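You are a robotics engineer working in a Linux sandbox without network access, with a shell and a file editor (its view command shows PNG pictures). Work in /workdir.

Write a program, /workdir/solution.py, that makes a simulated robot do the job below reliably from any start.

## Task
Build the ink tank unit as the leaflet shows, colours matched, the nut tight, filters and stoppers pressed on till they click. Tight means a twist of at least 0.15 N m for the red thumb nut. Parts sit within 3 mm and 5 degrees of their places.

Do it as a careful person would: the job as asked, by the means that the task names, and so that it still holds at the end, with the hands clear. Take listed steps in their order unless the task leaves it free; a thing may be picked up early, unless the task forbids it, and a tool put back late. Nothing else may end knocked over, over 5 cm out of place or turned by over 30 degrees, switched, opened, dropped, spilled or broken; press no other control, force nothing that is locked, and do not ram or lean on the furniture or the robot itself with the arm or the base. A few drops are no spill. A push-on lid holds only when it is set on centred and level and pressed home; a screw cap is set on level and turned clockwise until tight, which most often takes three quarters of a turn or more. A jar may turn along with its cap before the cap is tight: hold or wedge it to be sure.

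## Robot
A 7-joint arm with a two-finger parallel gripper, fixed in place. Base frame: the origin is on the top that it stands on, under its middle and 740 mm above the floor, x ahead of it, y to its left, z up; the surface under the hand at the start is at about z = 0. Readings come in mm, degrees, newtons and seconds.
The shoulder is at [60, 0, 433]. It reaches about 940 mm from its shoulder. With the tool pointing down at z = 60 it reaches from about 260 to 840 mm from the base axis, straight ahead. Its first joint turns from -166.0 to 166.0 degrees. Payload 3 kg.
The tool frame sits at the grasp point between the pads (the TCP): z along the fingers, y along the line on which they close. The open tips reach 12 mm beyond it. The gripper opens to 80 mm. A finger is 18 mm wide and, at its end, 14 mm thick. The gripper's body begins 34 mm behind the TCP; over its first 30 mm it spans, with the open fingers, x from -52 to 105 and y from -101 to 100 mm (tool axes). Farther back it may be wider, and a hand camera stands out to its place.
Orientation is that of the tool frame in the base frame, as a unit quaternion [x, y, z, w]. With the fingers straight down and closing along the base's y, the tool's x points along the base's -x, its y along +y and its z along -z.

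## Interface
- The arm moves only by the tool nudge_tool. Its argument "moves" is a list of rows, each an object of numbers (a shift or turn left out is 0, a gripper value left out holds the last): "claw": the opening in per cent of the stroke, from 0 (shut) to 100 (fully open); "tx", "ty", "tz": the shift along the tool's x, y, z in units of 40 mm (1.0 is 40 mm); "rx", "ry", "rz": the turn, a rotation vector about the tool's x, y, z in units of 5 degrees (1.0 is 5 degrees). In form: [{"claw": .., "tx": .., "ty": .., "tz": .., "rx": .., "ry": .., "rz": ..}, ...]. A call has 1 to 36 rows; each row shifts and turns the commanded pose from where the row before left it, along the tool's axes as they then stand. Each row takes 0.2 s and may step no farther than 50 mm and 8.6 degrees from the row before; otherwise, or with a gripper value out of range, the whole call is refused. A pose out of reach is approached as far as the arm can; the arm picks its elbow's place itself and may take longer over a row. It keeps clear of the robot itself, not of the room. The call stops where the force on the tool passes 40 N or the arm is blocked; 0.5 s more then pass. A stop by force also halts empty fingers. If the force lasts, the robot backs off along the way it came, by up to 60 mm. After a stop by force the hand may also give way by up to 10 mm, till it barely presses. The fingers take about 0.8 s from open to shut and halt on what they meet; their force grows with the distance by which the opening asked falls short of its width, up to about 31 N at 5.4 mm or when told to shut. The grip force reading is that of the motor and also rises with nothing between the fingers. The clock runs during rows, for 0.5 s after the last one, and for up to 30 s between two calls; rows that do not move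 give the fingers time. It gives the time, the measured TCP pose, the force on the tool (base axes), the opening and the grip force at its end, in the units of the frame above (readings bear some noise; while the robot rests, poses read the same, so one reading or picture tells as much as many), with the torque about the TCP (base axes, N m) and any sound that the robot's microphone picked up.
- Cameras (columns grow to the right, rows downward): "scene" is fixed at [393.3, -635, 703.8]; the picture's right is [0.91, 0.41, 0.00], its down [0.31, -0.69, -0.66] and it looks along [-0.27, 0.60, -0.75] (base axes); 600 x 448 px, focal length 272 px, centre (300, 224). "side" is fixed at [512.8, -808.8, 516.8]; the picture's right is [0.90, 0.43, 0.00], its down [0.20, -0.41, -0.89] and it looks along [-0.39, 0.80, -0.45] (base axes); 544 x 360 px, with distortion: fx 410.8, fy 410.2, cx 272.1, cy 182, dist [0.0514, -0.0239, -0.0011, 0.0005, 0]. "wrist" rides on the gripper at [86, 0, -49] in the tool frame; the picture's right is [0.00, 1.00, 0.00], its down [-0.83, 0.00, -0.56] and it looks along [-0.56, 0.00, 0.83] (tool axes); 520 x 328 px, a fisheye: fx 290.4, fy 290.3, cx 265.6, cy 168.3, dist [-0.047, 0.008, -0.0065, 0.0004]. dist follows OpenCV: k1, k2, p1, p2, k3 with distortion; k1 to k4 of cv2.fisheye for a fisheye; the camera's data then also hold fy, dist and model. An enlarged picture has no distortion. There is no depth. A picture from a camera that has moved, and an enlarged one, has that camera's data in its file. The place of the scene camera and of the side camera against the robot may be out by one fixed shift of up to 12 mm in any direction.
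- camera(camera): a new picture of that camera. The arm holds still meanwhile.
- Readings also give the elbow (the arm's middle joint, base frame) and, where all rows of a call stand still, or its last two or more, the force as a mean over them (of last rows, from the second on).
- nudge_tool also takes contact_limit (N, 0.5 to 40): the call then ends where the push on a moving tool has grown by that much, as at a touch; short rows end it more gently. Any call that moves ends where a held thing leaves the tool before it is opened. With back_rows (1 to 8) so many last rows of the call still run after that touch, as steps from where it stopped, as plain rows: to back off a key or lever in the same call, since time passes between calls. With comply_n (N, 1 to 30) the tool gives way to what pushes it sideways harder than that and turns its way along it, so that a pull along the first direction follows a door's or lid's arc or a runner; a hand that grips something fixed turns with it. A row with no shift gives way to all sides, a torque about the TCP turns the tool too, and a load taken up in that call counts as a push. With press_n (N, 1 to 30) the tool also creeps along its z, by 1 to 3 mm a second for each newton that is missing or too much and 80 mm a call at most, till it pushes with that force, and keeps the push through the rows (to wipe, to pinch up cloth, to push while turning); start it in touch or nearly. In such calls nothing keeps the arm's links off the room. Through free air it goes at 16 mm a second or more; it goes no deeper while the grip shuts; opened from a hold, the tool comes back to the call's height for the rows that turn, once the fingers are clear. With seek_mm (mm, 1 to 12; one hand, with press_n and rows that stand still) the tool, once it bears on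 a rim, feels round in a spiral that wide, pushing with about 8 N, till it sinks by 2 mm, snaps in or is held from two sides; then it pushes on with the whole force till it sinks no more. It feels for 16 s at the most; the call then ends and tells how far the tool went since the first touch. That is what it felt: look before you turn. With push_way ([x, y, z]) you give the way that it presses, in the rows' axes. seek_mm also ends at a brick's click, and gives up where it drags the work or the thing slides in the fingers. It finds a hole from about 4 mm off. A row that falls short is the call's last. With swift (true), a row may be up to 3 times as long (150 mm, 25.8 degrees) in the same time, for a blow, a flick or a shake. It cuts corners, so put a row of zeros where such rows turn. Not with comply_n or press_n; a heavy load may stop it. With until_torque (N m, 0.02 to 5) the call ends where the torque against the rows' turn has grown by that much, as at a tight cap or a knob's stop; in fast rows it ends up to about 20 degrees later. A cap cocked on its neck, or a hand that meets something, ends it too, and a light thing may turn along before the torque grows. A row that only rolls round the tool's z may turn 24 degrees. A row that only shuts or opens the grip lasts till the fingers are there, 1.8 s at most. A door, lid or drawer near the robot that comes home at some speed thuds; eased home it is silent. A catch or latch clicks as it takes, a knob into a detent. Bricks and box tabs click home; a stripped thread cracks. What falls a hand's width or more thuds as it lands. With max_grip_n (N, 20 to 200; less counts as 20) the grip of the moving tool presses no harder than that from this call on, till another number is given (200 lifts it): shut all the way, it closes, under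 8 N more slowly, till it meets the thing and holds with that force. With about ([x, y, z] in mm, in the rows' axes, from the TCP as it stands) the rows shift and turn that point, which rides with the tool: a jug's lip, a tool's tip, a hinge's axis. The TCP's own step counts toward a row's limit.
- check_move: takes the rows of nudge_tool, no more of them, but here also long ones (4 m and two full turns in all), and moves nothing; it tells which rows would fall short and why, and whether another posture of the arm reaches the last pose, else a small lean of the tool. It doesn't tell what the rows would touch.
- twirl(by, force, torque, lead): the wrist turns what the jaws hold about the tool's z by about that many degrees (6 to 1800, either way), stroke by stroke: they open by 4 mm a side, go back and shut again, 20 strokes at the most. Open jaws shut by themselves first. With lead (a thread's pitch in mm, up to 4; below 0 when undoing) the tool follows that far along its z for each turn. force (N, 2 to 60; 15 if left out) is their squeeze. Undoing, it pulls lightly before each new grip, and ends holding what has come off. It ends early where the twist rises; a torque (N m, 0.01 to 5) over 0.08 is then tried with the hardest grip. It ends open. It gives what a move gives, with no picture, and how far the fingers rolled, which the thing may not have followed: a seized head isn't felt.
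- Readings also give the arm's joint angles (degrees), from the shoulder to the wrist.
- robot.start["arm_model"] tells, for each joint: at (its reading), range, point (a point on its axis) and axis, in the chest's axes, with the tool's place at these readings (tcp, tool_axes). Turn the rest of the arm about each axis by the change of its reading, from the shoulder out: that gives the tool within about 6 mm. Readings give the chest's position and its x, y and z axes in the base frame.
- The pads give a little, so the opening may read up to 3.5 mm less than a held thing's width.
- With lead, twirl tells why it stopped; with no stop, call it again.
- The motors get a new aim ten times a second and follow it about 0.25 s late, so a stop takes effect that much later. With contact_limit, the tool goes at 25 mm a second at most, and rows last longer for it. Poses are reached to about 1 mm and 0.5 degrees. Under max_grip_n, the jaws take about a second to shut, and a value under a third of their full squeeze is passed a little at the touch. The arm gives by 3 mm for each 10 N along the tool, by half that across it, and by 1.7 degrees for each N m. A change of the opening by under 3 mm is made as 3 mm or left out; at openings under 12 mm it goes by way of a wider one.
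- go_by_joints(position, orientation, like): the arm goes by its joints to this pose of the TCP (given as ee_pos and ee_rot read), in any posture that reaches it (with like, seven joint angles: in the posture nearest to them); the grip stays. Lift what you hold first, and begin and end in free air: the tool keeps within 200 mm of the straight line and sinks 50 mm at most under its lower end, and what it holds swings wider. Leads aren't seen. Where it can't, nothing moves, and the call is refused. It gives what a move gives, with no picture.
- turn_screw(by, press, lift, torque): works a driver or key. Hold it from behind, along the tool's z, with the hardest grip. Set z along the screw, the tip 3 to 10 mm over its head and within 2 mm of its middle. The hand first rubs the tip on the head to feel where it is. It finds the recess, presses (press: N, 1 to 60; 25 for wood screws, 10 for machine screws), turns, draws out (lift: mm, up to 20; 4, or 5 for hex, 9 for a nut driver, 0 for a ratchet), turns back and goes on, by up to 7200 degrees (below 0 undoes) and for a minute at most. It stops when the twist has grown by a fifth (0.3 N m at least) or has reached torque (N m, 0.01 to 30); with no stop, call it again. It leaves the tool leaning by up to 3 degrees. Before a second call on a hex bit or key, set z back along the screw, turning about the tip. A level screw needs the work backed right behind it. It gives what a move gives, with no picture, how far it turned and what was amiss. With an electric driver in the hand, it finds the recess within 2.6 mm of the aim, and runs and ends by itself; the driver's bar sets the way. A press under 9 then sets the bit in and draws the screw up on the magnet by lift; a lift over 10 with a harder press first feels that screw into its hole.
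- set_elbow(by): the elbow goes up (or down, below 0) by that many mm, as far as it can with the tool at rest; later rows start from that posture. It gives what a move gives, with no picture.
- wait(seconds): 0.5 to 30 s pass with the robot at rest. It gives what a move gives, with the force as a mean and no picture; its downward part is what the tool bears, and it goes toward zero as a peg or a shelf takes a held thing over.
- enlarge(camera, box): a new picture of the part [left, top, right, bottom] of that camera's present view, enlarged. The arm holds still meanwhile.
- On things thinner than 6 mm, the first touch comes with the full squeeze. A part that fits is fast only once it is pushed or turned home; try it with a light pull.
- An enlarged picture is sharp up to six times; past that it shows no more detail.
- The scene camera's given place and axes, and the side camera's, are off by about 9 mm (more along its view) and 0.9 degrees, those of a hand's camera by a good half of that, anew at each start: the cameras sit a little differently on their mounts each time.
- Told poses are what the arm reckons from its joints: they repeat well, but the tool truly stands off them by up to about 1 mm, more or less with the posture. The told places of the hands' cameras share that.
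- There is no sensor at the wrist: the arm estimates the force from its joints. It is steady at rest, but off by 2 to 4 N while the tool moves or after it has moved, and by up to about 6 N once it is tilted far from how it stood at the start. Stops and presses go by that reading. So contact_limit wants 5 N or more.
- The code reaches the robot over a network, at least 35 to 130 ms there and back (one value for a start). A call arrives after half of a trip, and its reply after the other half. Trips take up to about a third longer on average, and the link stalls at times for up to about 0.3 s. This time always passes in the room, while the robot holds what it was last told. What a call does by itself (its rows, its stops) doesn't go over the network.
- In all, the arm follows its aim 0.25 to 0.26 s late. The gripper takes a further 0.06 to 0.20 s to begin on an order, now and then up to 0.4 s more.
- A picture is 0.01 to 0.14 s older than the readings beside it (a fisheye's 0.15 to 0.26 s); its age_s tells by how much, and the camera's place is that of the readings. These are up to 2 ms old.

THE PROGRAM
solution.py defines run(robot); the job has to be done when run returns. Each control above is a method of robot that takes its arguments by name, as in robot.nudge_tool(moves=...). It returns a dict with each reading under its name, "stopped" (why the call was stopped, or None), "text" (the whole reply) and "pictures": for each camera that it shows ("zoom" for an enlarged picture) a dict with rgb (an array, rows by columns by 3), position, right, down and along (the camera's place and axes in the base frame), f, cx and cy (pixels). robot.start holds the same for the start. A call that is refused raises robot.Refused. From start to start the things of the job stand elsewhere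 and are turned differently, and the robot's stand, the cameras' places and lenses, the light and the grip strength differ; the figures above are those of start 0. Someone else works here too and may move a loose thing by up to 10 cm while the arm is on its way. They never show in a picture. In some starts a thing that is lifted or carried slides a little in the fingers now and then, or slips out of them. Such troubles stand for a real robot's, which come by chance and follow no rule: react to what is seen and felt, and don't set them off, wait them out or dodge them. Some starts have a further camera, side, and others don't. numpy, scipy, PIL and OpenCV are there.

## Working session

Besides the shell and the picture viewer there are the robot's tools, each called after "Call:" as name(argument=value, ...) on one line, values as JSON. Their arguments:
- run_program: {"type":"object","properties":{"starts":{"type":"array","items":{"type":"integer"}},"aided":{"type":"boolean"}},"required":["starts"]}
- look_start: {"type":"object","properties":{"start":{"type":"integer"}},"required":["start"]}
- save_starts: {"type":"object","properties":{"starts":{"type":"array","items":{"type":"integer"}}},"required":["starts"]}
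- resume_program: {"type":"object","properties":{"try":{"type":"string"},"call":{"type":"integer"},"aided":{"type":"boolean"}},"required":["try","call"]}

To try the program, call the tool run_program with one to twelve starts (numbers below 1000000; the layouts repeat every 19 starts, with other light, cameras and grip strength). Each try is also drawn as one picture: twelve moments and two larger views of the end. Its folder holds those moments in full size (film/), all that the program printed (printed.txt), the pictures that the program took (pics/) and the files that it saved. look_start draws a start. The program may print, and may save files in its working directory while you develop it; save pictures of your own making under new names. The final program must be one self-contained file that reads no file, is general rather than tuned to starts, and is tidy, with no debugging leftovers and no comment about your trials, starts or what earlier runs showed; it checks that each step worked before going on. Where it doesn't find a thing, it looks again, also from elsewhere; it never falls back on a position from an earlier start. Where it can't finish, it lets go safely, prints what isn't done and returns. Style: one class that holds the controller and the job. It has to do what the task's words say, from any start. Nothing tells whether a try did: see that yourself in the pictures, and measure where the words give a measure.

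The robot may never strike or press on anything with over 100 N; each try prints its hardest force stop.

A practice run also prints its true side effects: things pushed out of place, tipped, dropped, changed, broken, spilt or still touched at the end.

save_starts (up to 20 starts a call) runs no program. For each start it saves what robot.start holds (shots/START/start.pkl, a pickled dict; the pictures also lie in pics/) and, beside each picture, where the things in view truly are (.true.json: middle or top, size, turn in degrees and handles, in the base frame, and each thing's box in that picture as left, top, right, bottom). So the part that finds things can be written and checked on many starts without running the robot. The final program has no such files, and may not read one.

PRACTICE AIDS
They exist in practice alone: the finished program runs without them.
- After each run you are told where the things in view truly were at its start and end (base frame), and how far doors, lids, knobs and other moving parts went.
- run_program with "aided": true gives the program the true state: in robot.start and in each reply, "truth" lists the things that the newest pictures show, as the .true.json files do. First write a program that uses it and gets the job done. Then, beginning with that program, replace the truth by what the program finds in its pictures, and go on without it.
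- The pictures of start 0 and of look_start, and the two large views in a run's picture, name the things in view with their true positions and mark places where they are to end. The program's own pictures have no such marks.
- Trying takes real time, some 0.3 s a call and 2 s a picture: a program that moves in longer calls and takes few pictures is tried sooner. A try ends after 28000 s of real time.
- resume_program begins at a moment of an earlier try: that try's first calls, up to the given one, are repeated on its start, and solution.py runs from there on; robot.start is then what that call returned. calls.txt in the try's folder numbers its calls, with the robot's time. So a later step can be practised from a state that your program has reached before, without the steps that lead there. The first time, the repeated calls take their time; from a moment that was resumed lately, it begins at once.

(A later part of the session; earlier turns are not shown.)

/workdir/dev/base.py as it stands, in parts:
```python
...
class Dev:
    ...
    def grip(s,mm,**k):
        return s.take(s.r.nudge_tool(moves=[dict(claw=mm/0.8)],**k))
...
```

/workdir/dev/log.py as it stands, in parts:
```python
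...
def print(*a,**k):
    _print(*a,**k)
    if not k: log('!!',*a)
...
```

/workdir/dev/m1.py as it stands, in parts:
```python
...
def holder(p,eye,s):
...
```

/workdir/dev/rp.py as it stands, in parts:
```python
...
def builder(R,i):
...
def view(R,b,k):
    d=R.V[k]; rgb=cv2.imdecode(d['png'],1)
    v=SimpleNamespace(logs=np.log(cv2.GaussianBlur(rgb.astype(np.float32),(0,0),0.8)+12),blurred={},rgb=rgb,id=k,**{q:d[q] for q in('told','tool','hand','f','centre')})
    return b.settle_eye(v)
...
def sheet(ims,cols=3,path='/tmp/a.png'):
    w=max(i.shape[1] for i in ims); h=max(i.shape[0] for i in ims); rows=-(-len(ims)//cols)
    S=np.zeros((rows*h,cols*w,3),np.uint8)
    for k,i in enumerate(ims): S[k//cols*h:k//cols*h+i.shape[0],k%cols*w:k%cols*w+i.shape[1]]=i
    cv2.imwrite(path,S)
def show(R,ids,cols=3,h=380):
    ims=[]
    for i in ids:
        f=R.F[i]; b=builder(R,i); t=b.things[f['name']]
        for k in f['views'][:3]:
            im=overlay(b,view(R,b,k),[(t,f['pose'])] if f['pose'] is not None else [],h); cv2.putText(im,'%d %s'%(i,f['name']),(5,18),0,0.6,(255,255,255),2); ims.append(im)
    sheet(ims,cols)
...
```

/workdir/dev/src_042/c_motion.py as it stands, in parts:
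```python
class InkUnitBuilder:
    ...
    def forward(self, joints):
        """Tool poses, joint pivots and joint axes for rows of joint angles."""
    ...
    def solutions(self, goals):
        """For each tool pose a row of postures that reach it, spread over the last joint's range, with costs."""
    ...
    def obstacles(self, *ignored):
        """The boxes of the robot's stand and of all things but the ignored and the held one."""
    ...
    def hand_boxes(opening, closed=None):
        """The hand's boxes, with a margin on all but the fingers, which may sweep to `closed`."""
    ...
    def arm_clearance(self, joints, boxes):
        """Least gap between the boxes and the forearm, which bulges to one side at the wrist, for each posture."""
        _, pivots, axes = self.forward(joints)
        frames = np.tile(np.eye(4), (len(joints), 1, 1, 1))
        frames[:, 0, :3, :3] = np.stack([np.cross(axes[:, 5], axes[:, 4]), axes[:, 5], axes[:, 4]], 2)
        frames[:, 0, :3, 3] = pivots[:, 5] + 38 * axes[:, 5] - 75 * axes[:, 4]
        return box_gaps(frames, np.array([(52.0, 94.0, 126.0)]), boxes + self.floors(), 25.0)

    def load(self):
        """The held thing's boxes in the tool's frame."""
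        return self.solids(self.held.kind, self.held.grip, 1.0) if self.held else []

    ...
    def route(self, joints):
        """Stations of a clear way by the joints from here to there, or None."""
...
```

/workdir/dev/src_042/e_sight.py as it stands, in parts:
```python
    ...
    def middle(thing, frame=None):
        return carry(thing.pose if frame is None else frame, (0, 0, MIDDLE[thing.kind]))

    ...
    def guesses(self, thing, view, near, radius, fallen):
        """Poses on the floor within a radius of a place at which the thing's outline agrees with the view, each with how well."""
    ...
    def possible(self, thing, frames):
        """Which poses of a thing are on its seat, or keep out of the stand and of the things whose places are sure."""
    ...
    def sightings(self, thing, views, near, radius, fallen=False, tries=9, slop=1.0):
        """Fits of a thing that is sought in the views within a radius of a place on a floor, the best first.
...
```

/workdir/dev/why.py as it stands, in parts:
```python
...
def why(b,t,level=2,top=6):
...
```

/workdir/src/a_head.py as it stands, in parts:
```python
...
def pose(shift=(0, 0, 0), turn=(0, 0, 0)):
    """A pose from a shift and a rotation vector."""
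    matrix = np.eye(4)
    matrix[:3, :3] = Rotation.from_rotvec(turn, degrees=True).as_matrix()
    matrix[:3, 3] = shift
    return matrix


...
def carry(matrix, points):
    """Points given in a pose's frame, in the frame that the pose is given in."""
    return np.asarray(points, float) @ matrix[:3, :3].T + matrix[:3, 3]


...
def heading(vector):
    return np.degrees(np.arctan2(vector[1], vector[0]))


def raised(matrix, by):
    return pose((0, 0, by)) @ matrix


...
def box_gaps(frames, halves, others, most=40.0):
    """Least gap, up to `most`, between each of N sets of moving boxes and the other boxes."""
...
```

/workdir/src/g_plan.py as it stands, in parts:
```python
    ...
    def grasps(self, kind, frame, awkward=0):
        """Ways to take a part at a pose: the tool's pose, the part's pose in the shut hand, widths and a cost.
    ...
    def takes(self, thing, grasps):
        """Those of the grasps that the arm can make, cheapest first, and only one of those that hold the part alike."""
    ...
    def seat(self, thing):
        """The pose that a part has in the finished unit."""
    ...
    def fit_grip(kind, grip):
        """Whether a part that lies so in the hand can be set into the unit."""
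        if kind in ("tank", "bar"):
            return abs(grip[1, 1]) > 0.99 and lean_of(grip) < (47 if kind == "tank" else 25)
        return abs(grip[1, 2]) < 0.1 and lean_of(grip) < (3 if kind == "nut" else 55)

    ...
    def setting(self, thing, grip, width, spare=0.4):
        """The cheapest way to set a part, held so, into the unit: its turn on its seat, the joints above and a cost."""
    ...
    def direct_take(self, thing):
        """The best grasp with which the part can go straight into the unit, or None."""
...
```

View /workdir/runs/043_start15/film.png

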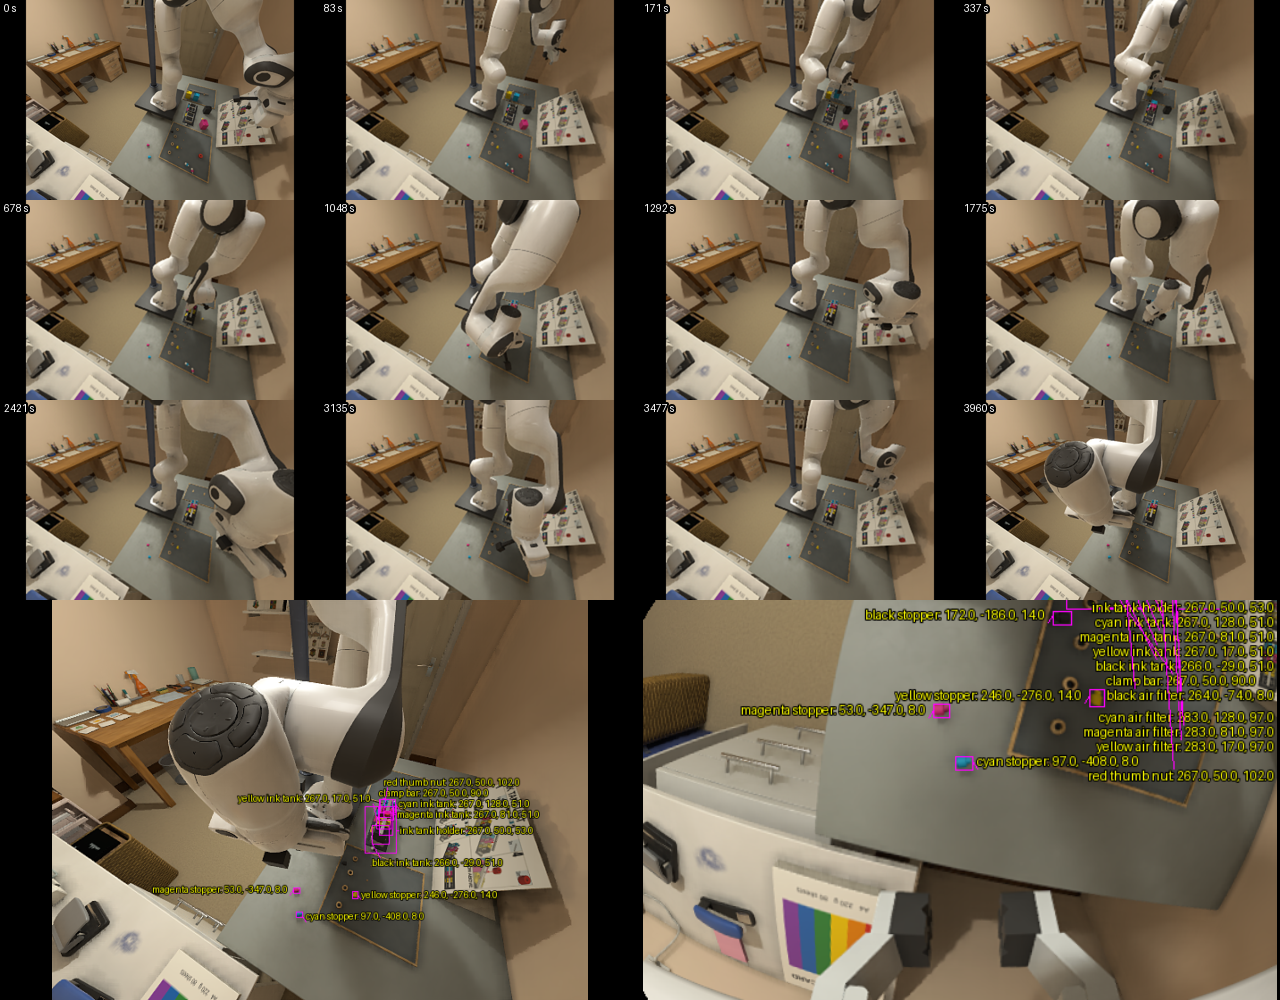

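```bash
cd /workdir && cat > /tmp/t1.py <<'E'
import sys; sys.path.insert(0,'/workdir/dev')
from why import *
R=load('043_start15'); b=builder(R,240); t=b.things['black filter']
print(b.trays[0].pose[:3,3], heading(b.trays[0].pose[:3,0]))
print(carry(np.linalg.inv(b.trays[0].pose),b.middle(t)),carry(np.linalg.inv(b.holder.pose),b.middle(t)))
print(t.pose.round(2).tolist())
for lv in (0,1,2): why(b,t,lv)
show(R,[212,216,234,242],4,300)
E
python3 /tmp/t1.py; grep -n -B8 -A3 "REFUSED\|no way" runs/043_start10/calls.txt | head -n 40 | cut -c1-300; sed -n 200,208p runs/043_start10/calls.txt | cut -c1-400
```

```text
[ 305.3 -239.5    0. ] -89.87881834352908
[-165.9  -40.2    8.8] [123.3  -0.2   9.1]
[[-0.0, -0.03, 1.0, 251.79], [-0.0, 1.0, 0.03, -74.03], [-1.0, 0.0, -0.0, 8.8], [0.0, 0.0, 0.0, 1.0]]
black filter [264.8 -73.7   8.8] [ 1.  0. -0.] 414 grasps
 free 0 ik ok 0
   [-1.9 -8.  -0.2  3.1  0.6] z [0.1, 0.75, -0.66] x [-0.15, 0.67, 0.73] at [264.  -76.1  20.8] hand 7 black stopper ik 2.2
   [-6.6 -8.3  0.   3.1  0.7] z [0.08, 0.79, -0.61] x [-0.15, 0.61, 0.78] at [264.  -76.3  20.5] hand 7 black stopper ik 2.0
   [ 1.3 -8.8 -4.2 -0.8  2.3] z [-0.16, 0.44, -0.88] x [-0.3, 0.83, 0.47] at [264.7 -71.1  15.8] hand 7 holder ik 2.4
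   [ 1.3 -8.8 -4.2 -1.2  2.3] z [-0.21, 0.58, -0.79] x [-0.26, 0.74, 0.62] at [264.9 -71.6  16. ] hand 7 holder ik 2.0
   [ 1.1 -8.9 -3.5 -1.3  2.3] z [-0.23, 0.65, -0.72] x [-0.24, 0.68, 0.69] at [264.9 -71.8  15.8] hand 7 holder ik 1.9
   [-3.7 -8.9 -3.1 -1.2  2.3] z [-0.25, 0.7, -0.67] x [-0.22, 0.63, 0.74] at [265.  -72.   15.7] hand 7 holder ik 1.8
black filter [264.8 -73.7   8.8] [ 1.  0. -0.] 1198 grasps
 free 0 ik ok 0
   [ 1.3 -6.7 -3.  -1.9  0.6] z [0.06, 0.29, -0.96] x [-0.43, 0.87, 0.24] at [264.  -70.6  20.4] hand 1 black tank ik 5.5
   [ 1.3 -7.5 -0.7  3.1  2.4] z [-0.1, 0.46, -0.88] x [-0.19, 0.86, 0.47] at [264.5 -71.2  15.8] hand 7 holder ik 2.6
   [ 1.3 -8.  -1.1  2.7  2.4] z [-0.13, 0.6, -0.79] x [-0.17, 0.77, 0.62] at [264.6 -71.7  16. ] hand 7 black stopper ik 2.2
   [-1.9 -8.  -0.2  3.1  0.6] z [0.1, 0.75, -0.66] x [-0.15, 0.67, 0.73] at [264.  -76.1  20.8] hand 7 black stopper ik 2.2
   [-6.6 -8.3  0.   3.1  0.7] z [0.08, 0.79, -0.61] x [-0.15, 0.61, 0.78] at [264.  -76.3  20.5] hand 7 black stopper ik 2.0
   [ 1.1 -8.3 -0.9  2.6  2.4] z [-0.15, 0.68, -0.72] x [-0.16, 0.7, 0.69] at [264.7 -71.9  15.8] hand 7 black stopper ik 2.0
black filter [264.8 -73.7   8.8] [ 1.  0. -0.] 5038 grasps
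 free 0 ik ok 0
   [ 1.3 -3.6  0.2  0.2  0.5] z [-0.05, 0.49, -0.87] x [-0.43, 0.78, 0.46] at [260.9 -72.8  20.6] hand 7 black stopper ik 2.6
   [ 1.3 -3.6  0.2  0.2  0.5] z [-0.05, 0.49, -0.87] x [-0.43, 0.78, 0.46] at [260.9 -72.8  20.6] hand 7 black stopper ik 2.6
   [ 1.3 -3.6  0.2  0.2  0.5] z [-0.05, 0.49, -0.87] x [-0.43, 0.78, 0.46] at [260.9 -72.8  20.6] hand 7 black stopper ik 2.6
   [ 1.4 -4.5 -1.1 -1.1  0.1] z [-0.14, 0.47, -0.87] x [-0.57, 0.68, 0.46] at [260.  -74.4  20.5] hand 7 holder ik 2.4
   [ 1.4 -4.5 -1.1 -1.1  0.1] z [-0.14, 0.47, -0.87] x [-0.57, 0.68, 0.46] at [260.  -74.4  20.5] hand 7 holder ik 2.4
   [ 1.4 -4.5 -1.1 -1.1  0.1] z [-0.14, 0.47, -0.87] x [-0.57, 0.68, 0.46] at [260.  -74.4  20.5] hand 7 holder ik 2.4
200 369.2 s nudge_tool
201 371.1 s go_by_joints
202 372.9 s go_by_joints
203 374.6 s go_by_joints
204 376.4 s go_by_joints
205 377.6 s wait
206 379.7 s go_by_joints
207 381.5 s go_by_joints
208 383.1 s go_by_joints
```

View /tmp/a.png

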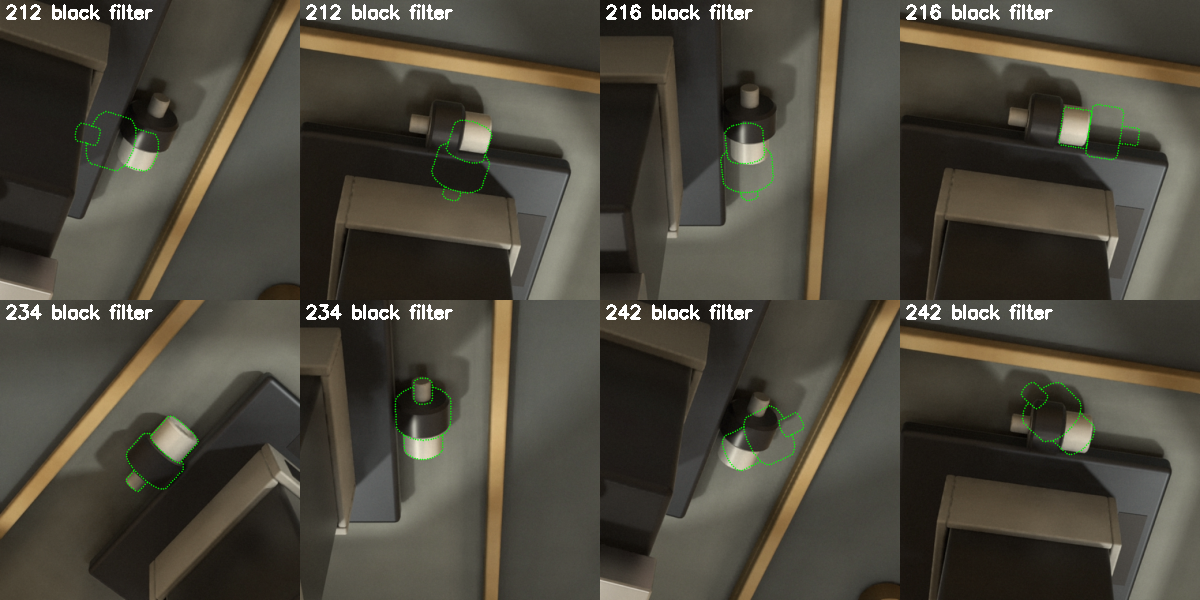

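```bash
cd /workdir && grep -E "sight.*(survey|black)" runs/043_start15/log.txt | head -n 24 | cut -c1-200; for r in runs/04[23]_* runs/036_* runs/039_*; do echo $r; grep -E "sight.*survey black (stopper|filter|tank)" $r/log.txt | cut -c1-170; done
```

```text
  sight15 survey cyan tank ['0.81/6.8', '0.81/6.8', '0.81/6.8'] [268.6 239.7  42.1] axis [-0.  0.  1.] err [-0.4 -0.3 -1.9] 2.5s
  sight16 survey magenta tank ['0.70/4.2', '0.69/4.2', '0.69/4.2'] [379.5 -39.9  35.3] axis [0. 0. 1.] err [-1.5 -0.8 -2.7] 1.9s
  sight17 survey yellow tank ['0.77/7.1', '0.77/7.0', '0.77/7.0'] [194.8 239.2  42.3] axis [-0.  0.  1.] err [-0.3 -0.8 -1.7] 3.5s
  sight18 survey black tank ['0.71/4.5', '0.71/4.5', '0.71/4.5'] [389.4 121.8  36.6] axis [0. 0. 1.] err [-0.6 -0.2 -1.4] 19.2s
  sight19 survey thumb nut ['0.85/4.5'] [ 397.6 -265.1   11.6] axis [ 0. -0.  1.] err [-0.4 -0.1 -2.4] 0.3s
  sight20 survey cyan filter ['0.83/3.9', '0.44/0.4', '0.36/-0.3'] [ 328.9 -348.5   11.5] axis [ 1.  -0.2  0.1] err [ 0.4  0.6 -3.5] 1.2s
  sight21 survey magenta filter ['0.70/2.4', '0.39/-0.1', '0.34/-0.4'] [ 365.8 -366.7   12.8] axis [ 0.3 -0.9  0.2] err [ 0.6 -0.3 -2.3] 1.2s
  sight22 survey yellow filter ['0.65/2.3', '0.35/-0.4', '0.35/-0.6'] [370.5  32.1   7.6] axis [ 0.8  0.6 -0.1] err [-0.9 -0.1 -1.4] 1.5s
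  sight23 survey black filter ['0.64/2.2', '0.43/0.3', '0.43/0.2'] [264.3 -73.7   7.9] axis [ 1.  -0.   0.1] err [-0.2 -0.7 -0.1] 10.1s
  sight24 survey cyan stopper ['0.76/3.3', '0.58/1.6', '0.66/1.2'] [  96.3 -409.6    7.3] axis [-0.9 -0.4 -0. ] err [ 0.4 -1.  -0.7] 1.0s
  sight25 survey magenta stopper ['0.65/1.1', '0.61/1.0', '0.55/0.9'] [232.4  81.   11.4] axis [ 0. -1.  0.] err [179.3 429.3   3.4] 0.9s
  sight26 survey yellow stopper ['0.64/2.2', '0.70/1.3', '0.48/0.7'] [ 244.2 -277.4   13.3] axis [ 0.1 -1.  -0.1] err [-0.8 -0.1 -0.6] 1.3s
  sight27 survey black stopper ['0.67/1.0', '0.64/0.7', '0.51/0.7'] [275.5 -81.   10.7] axis [ 1.  -0.3  0.1] err [101.3 106.3  -3.4] 8.3s
  sight28 survey clamp bar ['0.95/10.2', '0.95/10.2', '0.67/4.5'] [285.6 359.7  17.8] axis [ 0. -0.  1.] err [-0.4 -0.3 -1.2] 8.2s
  sight109 examine black tank ['0.79/8.9', '0.80/8.9', '0.80/8.9'] [389.4 122.3  36.3] axis [0. 0. 1.] err [-0.6  0.3 -1.7] 3.3s
  sight212 examine black filter ['0.34/-0.7', '0.31/-1.0', '0.28/-1.2'] [258.6 -64.1  12.2] axis [0.1 1.  0.2] err [-5.4  9.4  4.1] 0.8s
  sight213 search black filter ['0.72/1.6', '0.49/0.5', '0.41/0.1'] [263.6 -73.   11.1] axis [1. 0. 0.] err [-0.9  0.9  3.1] 1.4s
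  sight214 search black filter ['0.48/0.3', '0.29/-0.5', '0.28/-0.5'] [287.1  53.5  46.2] axis [0.1 0.1 1. ] err [ 23.  127.5  37.7] 0.5s
  sight215 search black filter ['0.41/0.1', '0.36/-0.2', '0.35/-0.3'] [249.8 -33.9 101. ] axis [ 0.  -0.1  1. ] err [-14.2  40.2  92.5] 0.4s
  sight216 examine black filter ['0.31/-1.0', '0.30/-1.1', '0.26/-1.5'] [246.3 -72.6   6.5] axis [-1.  -0.1  0.1] err [-17.3   1.4  -1.5] 0.7s
  sight217 examine black filter ['0.41/0.1', '0.36/-0.6', '0.20/-2.3'] [ 172.7 -185.6   10.2] axis [ 0. -0. -1.] err [ -91.3 -111.6    2.7] 0.7s
  sight218 examine black filter ['0.37/-0.5', '0.22/-2.9', '0.20/-3.0'] [ 173.4 -185.    11.6] axis [-0. -0. -1.] err [ -90.6 -111.     4.1] 1.0s
  sight219 examine black filter ['0.30/-1.2', '0.29/-1.2', '0.29/-1.3'] [285.4  50.   40.4] axis [-0.1 -0.1  1. ] err [ 21.4 124.   31.9] 0.8s
  sight220 search black filter ['0.70/1.5', '0.58/1.0', '0.44/0.1'] [263.7 -73.   11. ] axis [1. 0. 0.] err [-0.8  1.   3. ] 1.7s
runs/042_start10
  sight18 survey black tank ['0.27/-1.8', '0.19/-2.4', '0.18/-2.7'] [354.7 424.1  38. ] axis [ 0. -0.  1.] err [ 11.8 -15.9  -6. ] 14.0s
  sight23 survey black filter ['0.73/4.2', '0.42/0.2', '0.41/0.1'] [ 262.6 -134.5   13.5] axis [-1. -0.  0.] err [-0.9 -0.5 -1.5] 7.2s
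  sight27 survey black stopper ['0.83/3.9', '0.69/2.7', '0.64/2.2'] [ 227.8 -195.    13.7] axis [ 0.   1.  -0.1] err [-1.2 -0.3 -1.2] 5.5s
runs/042_start5
  sight18 survey black tank ['0.83/6.8', '0.83/6.7', '0.83/6.7'] [621.6 121.2  36.3] axis [-0. -0.  1.] err [ 0.6  0.2 -1.7] 14.1s
  sight23 survey black filter ['0.76/3.2', '0.50/0.9', '0.51/0.7'] [431.1 -97.   12.8] axis [-0.1 -1.   0.1] err [ 0.2  0.5 -2.2] 7.4s
  sight27 survey black stopper ['0.76/2.7', '0.62/1.0', '0.58/0.9'] [213.5 161.2   8. ] axis [0.1 1.  0. ] err [ 0.4 -0.  -0. ] 5.7s
runs/043_start10
  sight18 survey black tank ['0.33/-0.9', '0.31/-1.1', '0.31/-1.1'] [348.1 436.1  43.7] axis [0. 0. 1.] err [ 5.1 -3.9 -0.3] 20.2s
  sight23 survey black filter ['0.76/4.7', '0.45/0.3', '0.41/0.1'] [ 263.2 -134.5   13.4] axis [-1. -0.  0.] err [-0.3 -0.5 -1.6] 10.0s
  sight27 survey black stopper ['0.82/3.8', '0.72/3.0', '0.63/2.1'] [ 228.5 -195.2   13.7] axis [-0.   1.  -0.1] err [-0.5 -0.4 -1.2] 7.6s
runs/043_start14
  sight18 survey black tank ['0.69/4.1', '0.69/4.1', '0.69/4.1'] [459.2  74.8  36.7] axis [0. 0. 1.] err [ 0.2 -1.2 -1.3] 18.6s
  sight23 survey black filter ['0.79/3.5', '0.56/0.9', '0.47/0.3'] [ 767.2 -307.9   12.2] axis [-0.7 -0.7  0. ] err [-0.4 -1.5 -1.9] 9.6s
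  sight27 survey black stopper ['0.81/2.1', '0.62/1.1', '0.62/1.1'] [ 566.7 -454.5   10.2] axis [ 0.9 -0.3  0.1] err [ 0.5 -2.1  2.2] 7.9s
runs/043_start15
  sight18 survey black tank ['0.71/4.5', '0.71/4.5', '0.71/4.5'] [389.4 121.8  36.6] axis [0. 0. 1.] err [-0.6 -0.2 -1.4] 19.2s
  sight23 survey black filter ['0.64/2.2', '0.43/0.3', '0.43/0.2'] [264.3 -73.7   7.9] axis [ 1.  -0.   0.1] err [-0.2 -0.7 -0.1] 10.1s
  sight27 survey black stopper ['0.67/1.0', '0.64/0.7', '0.51/0.7'] [275.5 -81.   10.7] axis [ 1.  -0.3  0.1] err [101.3 106.3  -3.4] 8.3s
runs/043_start2
  sight19 survey black tank ['0.73/4.8', '0.73/4.8', '0.73/4.8'] [416.1 238.   42.5] axis [-0. -0.  1.] err [ 0.1 -1.  -1.5] 17.5s
  sight24 survey black filter ['0.77/3.3', '0.47/0.3', '0.43/0.1'] [ 418.3 -232.3   13. ] axis [-0.4 -0.9 -0. ] err [-0.4  0.2 -2. ] 9.9s
  sight28 survey black stopper ['0.77/3.9', '0.55/1.6', '0.48/0.9'] [ 172.8 -172.3   13.8] axis [-0.9  0.5  0.1] err [-0.1  0.1 -0.3] 8.7s
runs/043_start5
  sight18 survey black tank ['0.83/6.7', '0.83/6.7', '0.83/6.7'] [621.7 121.1  36.5] axis [-0. -0.  1.] err [ 0.7  0.1 -1.5] 17.5s
  sight23 survey black filter ['0.76/3.3', '0.56/1.4', '0.49/0.8'] [431.  -96.9  12.9] axis [-0.1 -1.   0. ] err [ 0.   0.6 -2.2] 10.5s
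  sight27 survey black stopper ['0.77/2.7', '0.56/1.1', '0.52/0.9'] [213.  161.2   7.7] axis [0.1 1.  0. ] err [-0.2 -0.  -0.3] 8.2s
runs/043_start9
  sight19 survey black tank ['0.84/6.4', '0.84/6.4', '0.84/6.4'] [376.4 380.1  36.9] axis [0. 0. 1.] err [ 0.4  0.1 -1.1] 19.0s
  sight24 survey black filter ['0.76/3.3', '0.45/0.6', '0.42/0.2'] [786.  390.6  13.1] axis [-1.  -0.2  0. ] err [ 0.5  0.7 -2. ] 10.4s
  sight28 survey black stopper ['0.73/3.0', '0.50/0.9', '0.48/0.7'] [736.5 177.7  12.8] axis [ 1.  -0.3  0. ] err [ 0.3  0.  -1.2] 8.9s
runs/036_start10
  sight18 survey black tank ['0.25/-1.8', '0.25/-1.8', '0.25/-1.8'] [323.4 322.   43. ] axis [-0. -0.  1.] err [ -19.6 -118.    -1. ] 15.2s
  sight23 survey black filter ['0.73/4.3', '0.57/1.8', '0.48/1.0'] [ 262.7 -134.6   13.4] axis [-1. -0.  0.] err [-0.8 -0.5 -1.6] 8.4s
  sight27 survey black stopper ['0.80/3.3', '0.68/2.5', '0.63/2.1'] [ 227.8 -194.9   13.7] axis [-0.  1.  0.] err [-1.2 -0.2 -1.3] 6.3s
runs/036_start14
  sight18 survey black tank ['0.69/4.0', '0.69/4.0', '0.69/4.0'] [459.3  74.4  36.5] axis [0. 0. 1.] err [ 0.3 -1.6 -1.5] 14.8s
  sight23 survey black filter ['0.77/3.5', '0.57/1.0', '0.51/0.9'] [ 767.4 -308.1   11.7] axis [-0.7 -0.7  0. ] err [-0.2 -1.7 -2.3] 8.5s
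  sight27 survey black stopper ['0.81/2.2', '0.63/1.1', '0.62/1.1'] [ 566.7 -454.8   10. ] axis [ 0.9 -0.3  0.1] err [ 0.5 -2.4  2. ] 6.1s
runs/036_start17
  sight18 survey black tank ['0.72/5.0', '0.72/4.9', '0.72/4.9'] [368.3 123.2  35.4] axis [-0.  0.  1.] err [ 0.3  0.2 -2.6] 14.9s
  sight23 survey black filter ['0.79/3.6', '0.58/1.6', '0.46/0.2'] [ 316.5 -360.1   11.8] axis [-0.9  0.4  0. ] err [ 0.9 -0.3 -3.2] 9.2s
  sight27 survey black stopper ['0.62/1.6', '0.68/1.2', '0.56/0.9'] [ 240.9 -334.1   14.4] axis [-0.1  1.  -0. ] err [ 0.  -1.4  0.4] 6.6s
runs/036_start18
  sight19 survey black tank ['0.76/5.5', '0.76/5.5', '0.76/5.5'] [340.1 441.4  38.4] axis [0. 0. 1.] err [ 0.1 -1.6  0.4] 15.1s
  sight24 survey black filter ['0.80/3.7', '0.55/1.4', '0.47/0.7'] [667.4 355.3  13.2] axis [ 0.2 -1.   0. ] err [-0.8 -0.2 -1.8] 8.1s
  sight28 survey black stopper ['0.86/3.4', '0.61/1.4', '0.59/1.3'] [666.1  91.    7.5] axis [-0.8 -0.6  0. ] err [ 0.1 -1.3 -0.5] 5.7s
runs/036_start7
  sight19 survey black tank ['0.74/5.1', '0.74/5.0', '0.73/4.9'] [369.7  44.9  35.6] axis [-0.  0.  1.] err [-0.3 -0.1 -2.4] 14.3s
  sight24 survey black filter ['0.74/3.1', '0.57/1.5', '0.43/0.2'] [ 413.5 -261.8   12.7] axis [-0.2  1.   0. ] err [ 0.6  0.7 -2.3] 8.8s
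  sight28 survey black stopper ['0.76/2.6', '0.56/0.9', '0.57/0.9'] [ 247.7 -355.    11.9] axis [-0.4  0.9  0. ] err [ 0.1  0.9 -2.1] 5.9s
runs/036_start9
  sight19 survey black tank ['0.83/6.4', '0.83/6.4', '0.83/6.3'] [376.4 380.   37.1] axis [0. 0. 1.] err [ 0.4  0.  -0.9] 14.6s
  sight24 survey black filter ['0.78/3.4', '0.52/1.3', '0.49/0.9'] [786.  390.7  12.9] axis [-1.  -0.2  0. ] err [ 0.5  0.8 -2.1] 9.0s
  sight28 survey black stopper ['0.73/3.0', '0.44/0.4', '0.43/0.3'] [736.6 177.6  12.7] axis [ 1.  -0.2  0. ] err [ 0.4 -0.1 -1.4] 6.6s
runs/039_start10
  sight18 survey black tank ['0.31/-1.2', '0.30/-1.3', '0.28/-1.5'] [354.3 423.4  35.5] axis [ 0.1 -0.   1. ] err [ 11.5 -16.7  -8.5] 13.5s
  sight23 survey black filter ['0.73/3.9', '0.56/1.9', '0.41/0.1'] [ 262.3 -134.5   13.2] axis [-1. -0.  0.] err [-1.2 -0.5 -1.8] 7.3s
  sight27 survey black stopper ['0.84/4.0', '0.66/2.4', '0.64/2.3'] [ 227.5 -195.    13.5] axis [ 0.  1. -0.] err [-1.5 -0.3 -1.5] 5.5s
runs/039_start5
  sight18 survey black tank ['0.83/6.6', '0.83/6.6', '0.83/6.6'] [621.7 121.1  36.4] axis [-0. -0.  1.] err [ 0.7  0.1 -1.6] 13.5s
  sight23 survey black filter ['0.75/3.2', '0.56/1.4', '0.52/1.1'] [431.1 -96.9  12.9] axis [-0.1 -1.   0. ] err [ 0.1  0.6 -2.1] 7.5s
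  sight27 survey black stopper ['0.79/2.8', '0.58/1.3', '0.51/0.8'] [213.2 161.1   7.6] axis [0.1 1.  0. ] err [ 0.  -0.1 -0.5] 5.7s
```

```bash
cd /workdir && cat > /tmp/t1.py <<'E'
import sys; sys.path.insert(0,'/workdir/dev')
from why import *
R=load('043_start10'); 
for i in (97,104):
  b=builder(R,i); t=b.things['yellow tank']
  k=b.direct_take(t); s=b.setting(t,k.grip,k.width); print(k.joints,s.joints,s.cost)
  b.held=t; t.grip=k.grip; b.joints=k.joints; b.gap=49; b.tool=k.start
  st=b.route(s.joints)
  for q in st: T=b.forward(q[None])[0][0]; print('  ',q,T[:3,3],T[:3,0].round(2).tolist(),T[:3,2].round(2).tolist(), 'cam',carry(T,(86,0,-49)))
  T=b.forward(s.joints[None])[0][0]
  hb=b.hand_boxes(49); col=b.obstacles(*b.things.values())
  print(np.array([[box_gaps((T@h[0])[None,None],h[1][None],[o],99.)[0] for o in col] for h in hb]).min(1), b.pivots[0])
R=load('043_start15')
for i in (25,27):
  f=R.F[i]; b=builder(R,i); t=b.things[f['name']]; V=[view(R,b,k) for k in f['views']]
  for x in b.sightings(t,V,*f['args'],**f['kw']): print(t.name,b.middle(t,x.pose),'%.2f %.1f'%(x.share,x.evidence),x.views)
sheet([cv2.resize(v.rgb[...,::-1],(320,320)) for v in V],4)
E
python3 /tmp/t1.py; grep -c REFUSED runs/04[23]*/log.txt runs/03[69]*/log.txt
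```

```text
[ 71.6  27.1   1.8 133.3  -9.   33.3  -9. ] [152.9  50.6 -81.7 161.1  64.3  51.4 -81. ] 10.044728335845965
   [ 71.6  27.1   1.8 133.3  -9.   33.3  -9. ] [194.9 440.3 120.5] [0.01, -0.97, 0.24] [0.0, -0.24, -0.97] cam [195.4 368.7 188.8]
   [ 69.9  -5.2   4.4 127.2  -3.6  71.5 -14.5] [194.9 440.3 400. ] [0.01, -0.97, 0.24] [0.0, -0.24, -0.97] cam [195.4 368.7 468.3]
   [ 143.2   49.5 -105.   129.2   35.6   79.   -72.9] [368.6 327.6 400. ] [0.0, -0.97, 0.24] [-0.0, -0.24, -0.97] cam [368.7 256.2 468.5]
   [152.9  50.6 -81.7 161.1  64.3  51.4 -81. ] [265.9 218.6 184. ] [0.0, -0.97, 0.24] [-0.0, -0.24, -0.97] cam [266.  147.1 252.5]
[99.  99.  99.  99.  92.5 99.  99.  81.1 87.4 95.4 99.  99.  99. ] [ 60.1   0.  433.1]
[ 64.8  28.7   3.7 130.5   9.1  33.4  21. ] [152.9  50.6 -81.7 161.1  64.3  51.4 -81. ] 10.0436176080482
   [ 64.8  28.7   3.7 130.5   9.1  33.4  21. ] [224.8 450.1 120.5] [-0.75, -0.61, 0.24] [-0.19, -0.15, -0.97] cam [169.2 405.1 188.8]
   [ 64.6  -2.7   2.8 124.6   7.2  70.6  25.3] [224.8 450.1 400. ] [-0.75, -0.61, 0.24] [-0.19, -0.15, -0.97] cam [169.2 405.1 468.3]
   [ 143.2   49.5 -105.   129.2   35.6   79.   -72.9] [368.6 327.6 400. ] [0.0, -0.97, 0.24] [-0.0, -0.24, -0.97] cam [368.7 256.2 468.5]
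   [152.9  50.6 -81.7 161.1  64.3  51.4 -81. ] [265.9 218.6 184. ] [0.0, -0.97, 0.24] [-0.0, -0.24, -0.97] cam [266.  147.1 252.5]
[99.  99.  99.  99.  92.5 99.  99.  81.1 87.4 95.4 99.  99.  99. ] [ 60.1   0.  433.1]
magenta stopper [  50.7 -347.6    9.5] 0.65 1.3 1
magenta stopper [232.4  81.4  11.7] 0.67 1.2 2
magenta stopper [  49.4 -348.    11.5] 0.61 1.0 1
magenta stopper [  49.6 -348.    13.5] 0.57 0.8 1
magenta stopper [230.7  80.   11.2] 0.42 0.1 2
black stopper [275.6 -81.   10.7] 0.66 1.0 1
black stopper [277.  -80.3  11.1] 0.60 0.7 1
black stopper [-414.4 -135.9   12.3] 0.63 0.7 1
black stopper [229.1  48.8   9.5] 0.55 0.7 2
black stopper [299.2 245.7   8.7] 0.51 0.7 3
black stopper [229.5  51.8  11.3] 0.49 0.3 1
black stopper [271.7 -77.   10.8] 0.48 0.3 1
black stopper [211.2 348.7  14.6] 0.24 -1.5 4
runs/042_start10/log.txt:0
runs/042_start5/log.txt:0
runs/043_start10/log.txt:32
runs/043_start14/log.txt:0
runs/043_start15/log.txt:1
runs/043_start2/log.txt:2
runs/043_start5/log.txt:0
runs/043_start9/log.txt:0
runs/036_start10/log.txt:0
runs/036_start14/log.txt:0
runs/036_start17/log.txt:6
runs/036_start18/log.txt:0
runs/036_start7/log.txt:0
runs/036_start9/log.txt:0
runs/039_start10/log.txt:4
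runs/039_start5/log.txt:0
```

View /tmp/a.png

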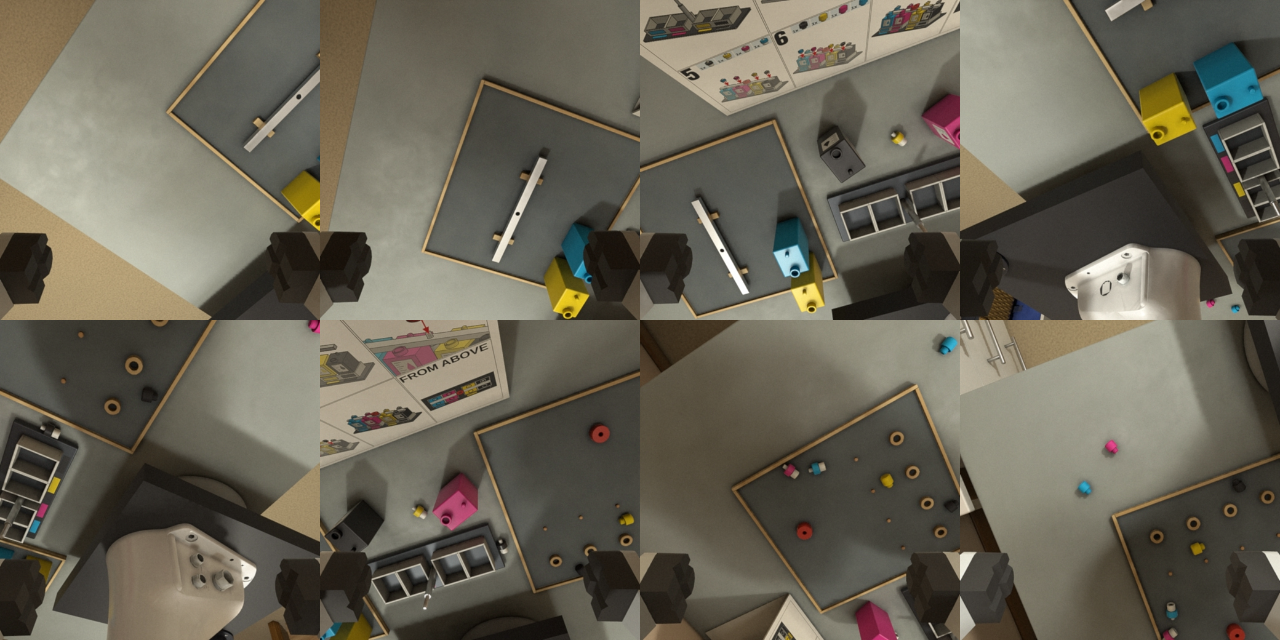

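```bash
cd /workdir && cat > /tmp/t1.py <<'E'
import sys; sys.path.insert(0,'/workdir/dev')
from why import *
R=load('043_start10'); 
for i in (97,104):
  b=builder(R,i); t=b.things['yellow tank']; print(b.limits.T)
  G=[g for g in b.grasps(t.kind,t.pose) if b.fit_grip(t.kind,g.grip)]
  for k in b.takes(t,G)[:14]:
    s=b.setting(t,k.grip,k.width); print('%.1f'%k.cost,k.joints,k.grip[:3,3],k.grip[1,1].round(),s.joints,'%.1f'%s.cost)
R=load('043_start15')
f=R.F[27]; b=builder(R,27); t=b.things[f['name']]; V=[view(R,b,k) for k in f['views']]
G=[(*g,n) for n,v in enumerate(V) for g in b.guesses(t,v,b.holder.pose[:3,3],750,False)]
G.sort(key=lambda g:-g[0]); ok=b.possible(t,[g[1] for g in G]); seen=[]
for g,o in zip(G,ok):
    m=b.middle(t,g[1])
    if o and all(np.linalg.norm(m-s)>16 for s in seen): seen.append(m); print(len(seen),'%.2f'%g[0],m,g[2])
    if len(seen)>25: break
E
python3 /tmp/t1.py
```

```text
[[-164.  -99. -164.    6. -164.  -33. -209.]
 [ 164.   99.  164.  174.  164.  179.  119.]]
2.6 [ 70.8  25.9   1.5 142.3  -3.3  11.9 -15. ] [ 0.   0.  69.3] -1.0 [-66.7  88.   79.8 165.6 -99.2  85.6   9. ] 12.1
3.0 [ 71.8  27.9   1.6 133.1  -8.9  32.7  -9. ] [-16.    0.   67.3] -1.0 [0. 0. 0. 0. 0. 0. 0.] inf
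3.1 [  59.7   26.5    9.6  141.7  -19.5   12.9 -183. ] [-0.  -0.  69.3] 1.0 [ -66.8   88.    79.8  165.6  -99.2   85.6 -171. ] 12.3
3.1 [ 70.6  25.    1.7 142.5  -3.3  12.5 -15. ] [ 0.   0.  74.3] -1.0 [-66.8  87.7  80.9 165.7 -98.1  85.7   9. ] 12.0
3.5 [  61.5   28.5   10.8  132.8  -17.5   33.7 -183. ] [16.  -0.  67.3] 1.0 [0. 0. 0. 0. 0. 0. 0.] inf
3.5 [ 77.1  33.   -1.9 122.3  -7.6  52.1  -9. ] [-31.    0.   61.6] -1.0 [0. 0. 0. 0. 0. 0. 0.] inf
3.5 [ 71.6  27.1   1.8 133.3  -9.   33.3  -9. ] [-17.2   0.   72.2] -1.0 [152.9  50.6 -81.7 161.1  64.3  51.4 -81. ] 10.0
3.6 [  58.9   25.7   10.4  141.9  -19.5   13.5 -183. ] [-0.  -0.  74.3] 1.0 [ -66.9   87.7   80.9  165.7  -98.1   85.7 -171. ] 12.2
3.6 [ 60.3  28.2   8.7 148.7  -7.8  -9.6 -15. ] [16.   0.  67.3] -1.0 [  13.6   11.3    8.7  157.7 -117.9  -12.7   51. ] 11.1
3.8 [  64.4   32.7   10.1  123.6  -16.2   50.6 -183. ] [28.9 -0.  62.6] 1.0 [0. 0. 0. 0. 0. 0. 0.] inf
3.9 [ 79.5  38.2  -3.4 113.6  -7.2  65.5  -9. ] [-40.6   0.   55.3] -1.0 [0. 0. 0. 0. 0. 0. 0.] inf
4.0 [  60.9   27.8   11.4  133.   -17.5   34.3 -183. ] [17.2 -0.  72.2] 1.0 [0. 0. 0. 0. 0. 0. 0.] inf
4.0 [ 77.   32.3  -1.8 122.5  -7.6  52.6  -9. ] [-33.3   0.   66. ] -1.0 [0. 0. 0. 0. 0. 0. 0.] inf
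4.0 [  61.7   28.5    3.2  147.2  -28.8   -9.5 -177. ] [-16.   -0.   67.3] 1.0 [  10.4   11.8   12.7  156.4 -123.2  -12.3 -123. ] 11.1
[[-164.  -99. -164.    6. -164.  -33. -209.]
 [ 164.   99.  164.  174.  164.  179.  119.]]
2.6 [ 68.   27.4   1.5 138.7  -2.8  13.9  33. ] [-0.   0.  69.3] -1.0 [-66.7  88.   79.8 165.6 -99.2  85.7   9. ] 12.1
2.7 [  62.3   27.6    5.7  138.6  -10.9   14.2 -141. ] [ 0.  -0.  69.3] 1.0 [ -66.8   88.    79.8  165.6  -99.2   85.7 -171. ] 12.3
3.0 [ 64.6  29.5   3.8 130.2   9.   32.9  21. ] [-16.    0.   67.3] -1.0 [0. 0. 0. 0. 0. 0. 0.] inf
3.1 [ 67.9  26.6   1.6 139.   -2.8  14.4  33. ] [-0.   0.  74.3] -1.0 [-66.8  87.8  80.9 165.7 -98.1  85.7   9. ] 12.0
3.2 [  64.6   29.5    3.8  130.3    9.1   32.9 -159. ] [16.  -0.  67.3] 1.0 [0. 0. 0. 0. 0. 0. 0.] inf
3.2 [  61.9   26.8    6.2  138.8  -10.9   14.8 -141. ] [ 0.  -0.  74.3] 1.0 [ -66.9   87.7   80.9  165.7  -98.1   85.7 -171. ] 12.2
3.5 [ 65.6  34.4   0.7 119.8  15.3  52.1  15. ] [-31.    0.   61.6] -1.0 [0. 0. 0. 0. 0. 0. 0.] inf
3.5 [ 64.8  28.7   3.7 130.5   9.1  33.4  21. ] [-17.2   0.   72.2] -1.0 [152.9  50.6 -81.7 161.1  64.3  51.4 -81. ] 10.0
3.6 [ 91.9  30.1 -15.8 144.5  12.8  -4.7  27. ] [16.   0.  67.3] -1.0 [  13.6   11.3    8.6  157.7 -117.9  -12.7   51. ] 11.1
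3.6 [  55.1   34.1   11.1  121.6    6.9   48.4 -159. ] [28.9 -0.  62.6] 1.0 [0. 0. 0. 0. 0. 0. 0.] inf
3.7 [  64.8   28.7    3.7  130.5    9.1   33.4 -159. ] [17.2 -0.  72.2] 1.0 [0. 0. 0. 0. 0. 0. 0.] inf
3.7 [  91.2   30.   -16.6  144.8    5.5   -4.8 -147. ] [-16.   -0.   67.3] 1.0 [  10.4   11.8   12.6  156.4 -123.2  -12.3 -123. ] 11.1
3.9 [ 61.2  39.3   3.4 111.6  14.7  64.9  15. ] [-40.6   0.   55.3] -1.0 [0. 0. 0. 0. 0. 0. 0.] inf
4.0 [ 65.9  33.7   0.4 120.   15.4  52.7  15. ] [-33.3   0.   66. ] -1.0 [0. 0. 0. 0. 0. 0. 0.] inf
1 0.85 [228.8  53.1  11.6] 3
2 0.84 [-362.7  -93.9   11.1] 3
3 0.76 [264.9 -86.9  11.1] 4
4 0.76 [302.1 247.6  11.1] 1
5 0.75 [206.3 352.3  11.1] 2
6 0.75 [-414.1 -140.2   11.1] 3
7 0.75 [227.2 252.6  11.2] 1
8 0.73 [229.8 -12.2  11.1] 3
9 0.72 [ 173.4 -186.    11.1] 6
10 0.72 [356.8 349.3  11.1] 2
11 0.71 [198.  209.   11.1] 5
12 0.71 [240.3 352.5  11.1] 2
13 0.70 [329.1 353.1  11.1] 2
14 0.68 [161.9 236.7  11.6] 4
15 0.68 [415.4 136.1  11.1] 2
16 0.68 [ 105.8 -419.7   11.1] 6
17 0.67 [409.4 -34.5  11.1] 5
18 0.67 [392.  357.7  11.6] 1
19 0.66 [300.8 230.9  11.1] 2
20 0.66 [164.2 213.1  11.1] 4
21 0.66 [295.7 352.   11.1] 2
22 0.65 [227.7 -80.9  11.1] 3
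23 0.64 [256.2 -58.8  11.1] 4
24 0.64 [  56.4 -356.1   11.6] 7
25 0.64 [268.6 159.9  11.1] 3
26 0.64 [357.4 370.7  11.1] 1
```

```bash
cd /workdir && cat > /tmp/t1.py <<'E'
import sys; sys.path.insert(0,'/workdir/dev')
from why import *
R=load('043_start10'); 
b=builder(R,97); t=b.things['yellow tank']
G=[g for g in b.grasps(t.kind,t.pose) if b.fit_grip(t.kind,g.grip)]
k=b.takes(t,G)[0]; T=b.seat(t)@np.linalg.inv(k.grip); boxes=b.obstacles(t)
for X in (T,raised(T,50),raised(T,100)):
  J,C=b.solutions(X[None]); o=np.argsort(C[0])[:6]; print(X[:3,3])
  for i in o: print(i,J[0,i],'%.1f'%C[0,i],b.arm_clearance(J[0,i][None],boxes),[ (n,round(g)) for n,x in enumerate(boxes) for g in b.arm_clearance(J[0,i][None],[x]) if g<3])
print(b.pivots,b.zero)
E
python3 /tmp/t1.py
```

```text
[265.8 217.7  79.1]
182 [ 40.7  27.1  11.4 164.9  24.4 -12.5 -63. ] 2.6 [25.] []
183 [ 42.4  26.8   8.1 165.5  17.  -12.4 -57. ] 2.6 [25.] []
185 [ 46.1  26.5   1.  166.    2.  -12.3 -45. ] 2.6 [25.] []
184 [ 44.2  26.6   4.6 165.8   9.6 -12.3 -51. ] 2.6 [25.] []
181 [ 39.1  27.6  14.5 164.2  31.7 -12.7 -69. ] 2.6 [25.] []
186 [ 47.9  26.5  -2.6 165.9  -5.5 -12.3 -39. ] 2.6 [25.] []
[265.8 217.7 129.1]
193 [ 22.2  14.6   8.9 164.6 -62.2   2.6   3. ] 2.7 [10.2] []
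178 [ 66.7  14.2  -5.3 165.2  58.5   1.6 -87. ] 2.7 [25.] []
192 [ 30.5  14.    2.2 165.8 -54.3   0.7  -3. ] 2.7 [12.9] []
177 [ 77.3  15.2 -14.3 163.8  66.5   4.1 -93. ] 2.7 [25.] []
194 [  9.   16.   20.4 163.2 -70.4   5.9   9. ] 2.8 [7.4] []
179 [ 59.7  13.7  -0.  166.4  50.7   0.1 -81. ] 2.8 [25.] []
[265.8 217.7 179.1]
194 [-59.4  42.4  83.1 165.6 -80.8  42.8   9. ] 6.5 [6.9] []
193 [-56.6  24.7  84.  167.  -68.5  26.6   3. ] 6.6 [-10.4] [(17, -10), (18, -10)]
177 [150.9  31.7 -83.5 166.2  74.3  33.  -93. ] 7.3 [25.] []
178 [149.4  20.6 -84.6 167.6  64.   23.  -87. ] 7.5 [25.] []
88 [-66.7  88.   79.8 165.6 -99.2  85.6   9. ] 8.5 [6.8] []
58 [   2.2   24.    55.4  146.8  132.8  -27.1 -171. ] 11.5 [25.] []
[[ 60.1   0.  433.1]
 [ 60.1   0.  433.1]
 [ 28.7  -1.9 747.6]
 [110.1   8.9 755.8]
 [442.9  51.4 551.5]
 [442.9  51.4 551.5]
 [530.2  62.3 444.5]] [  3.4  -5.7   4.2 139.1   0.6  46.6   7.2]
```

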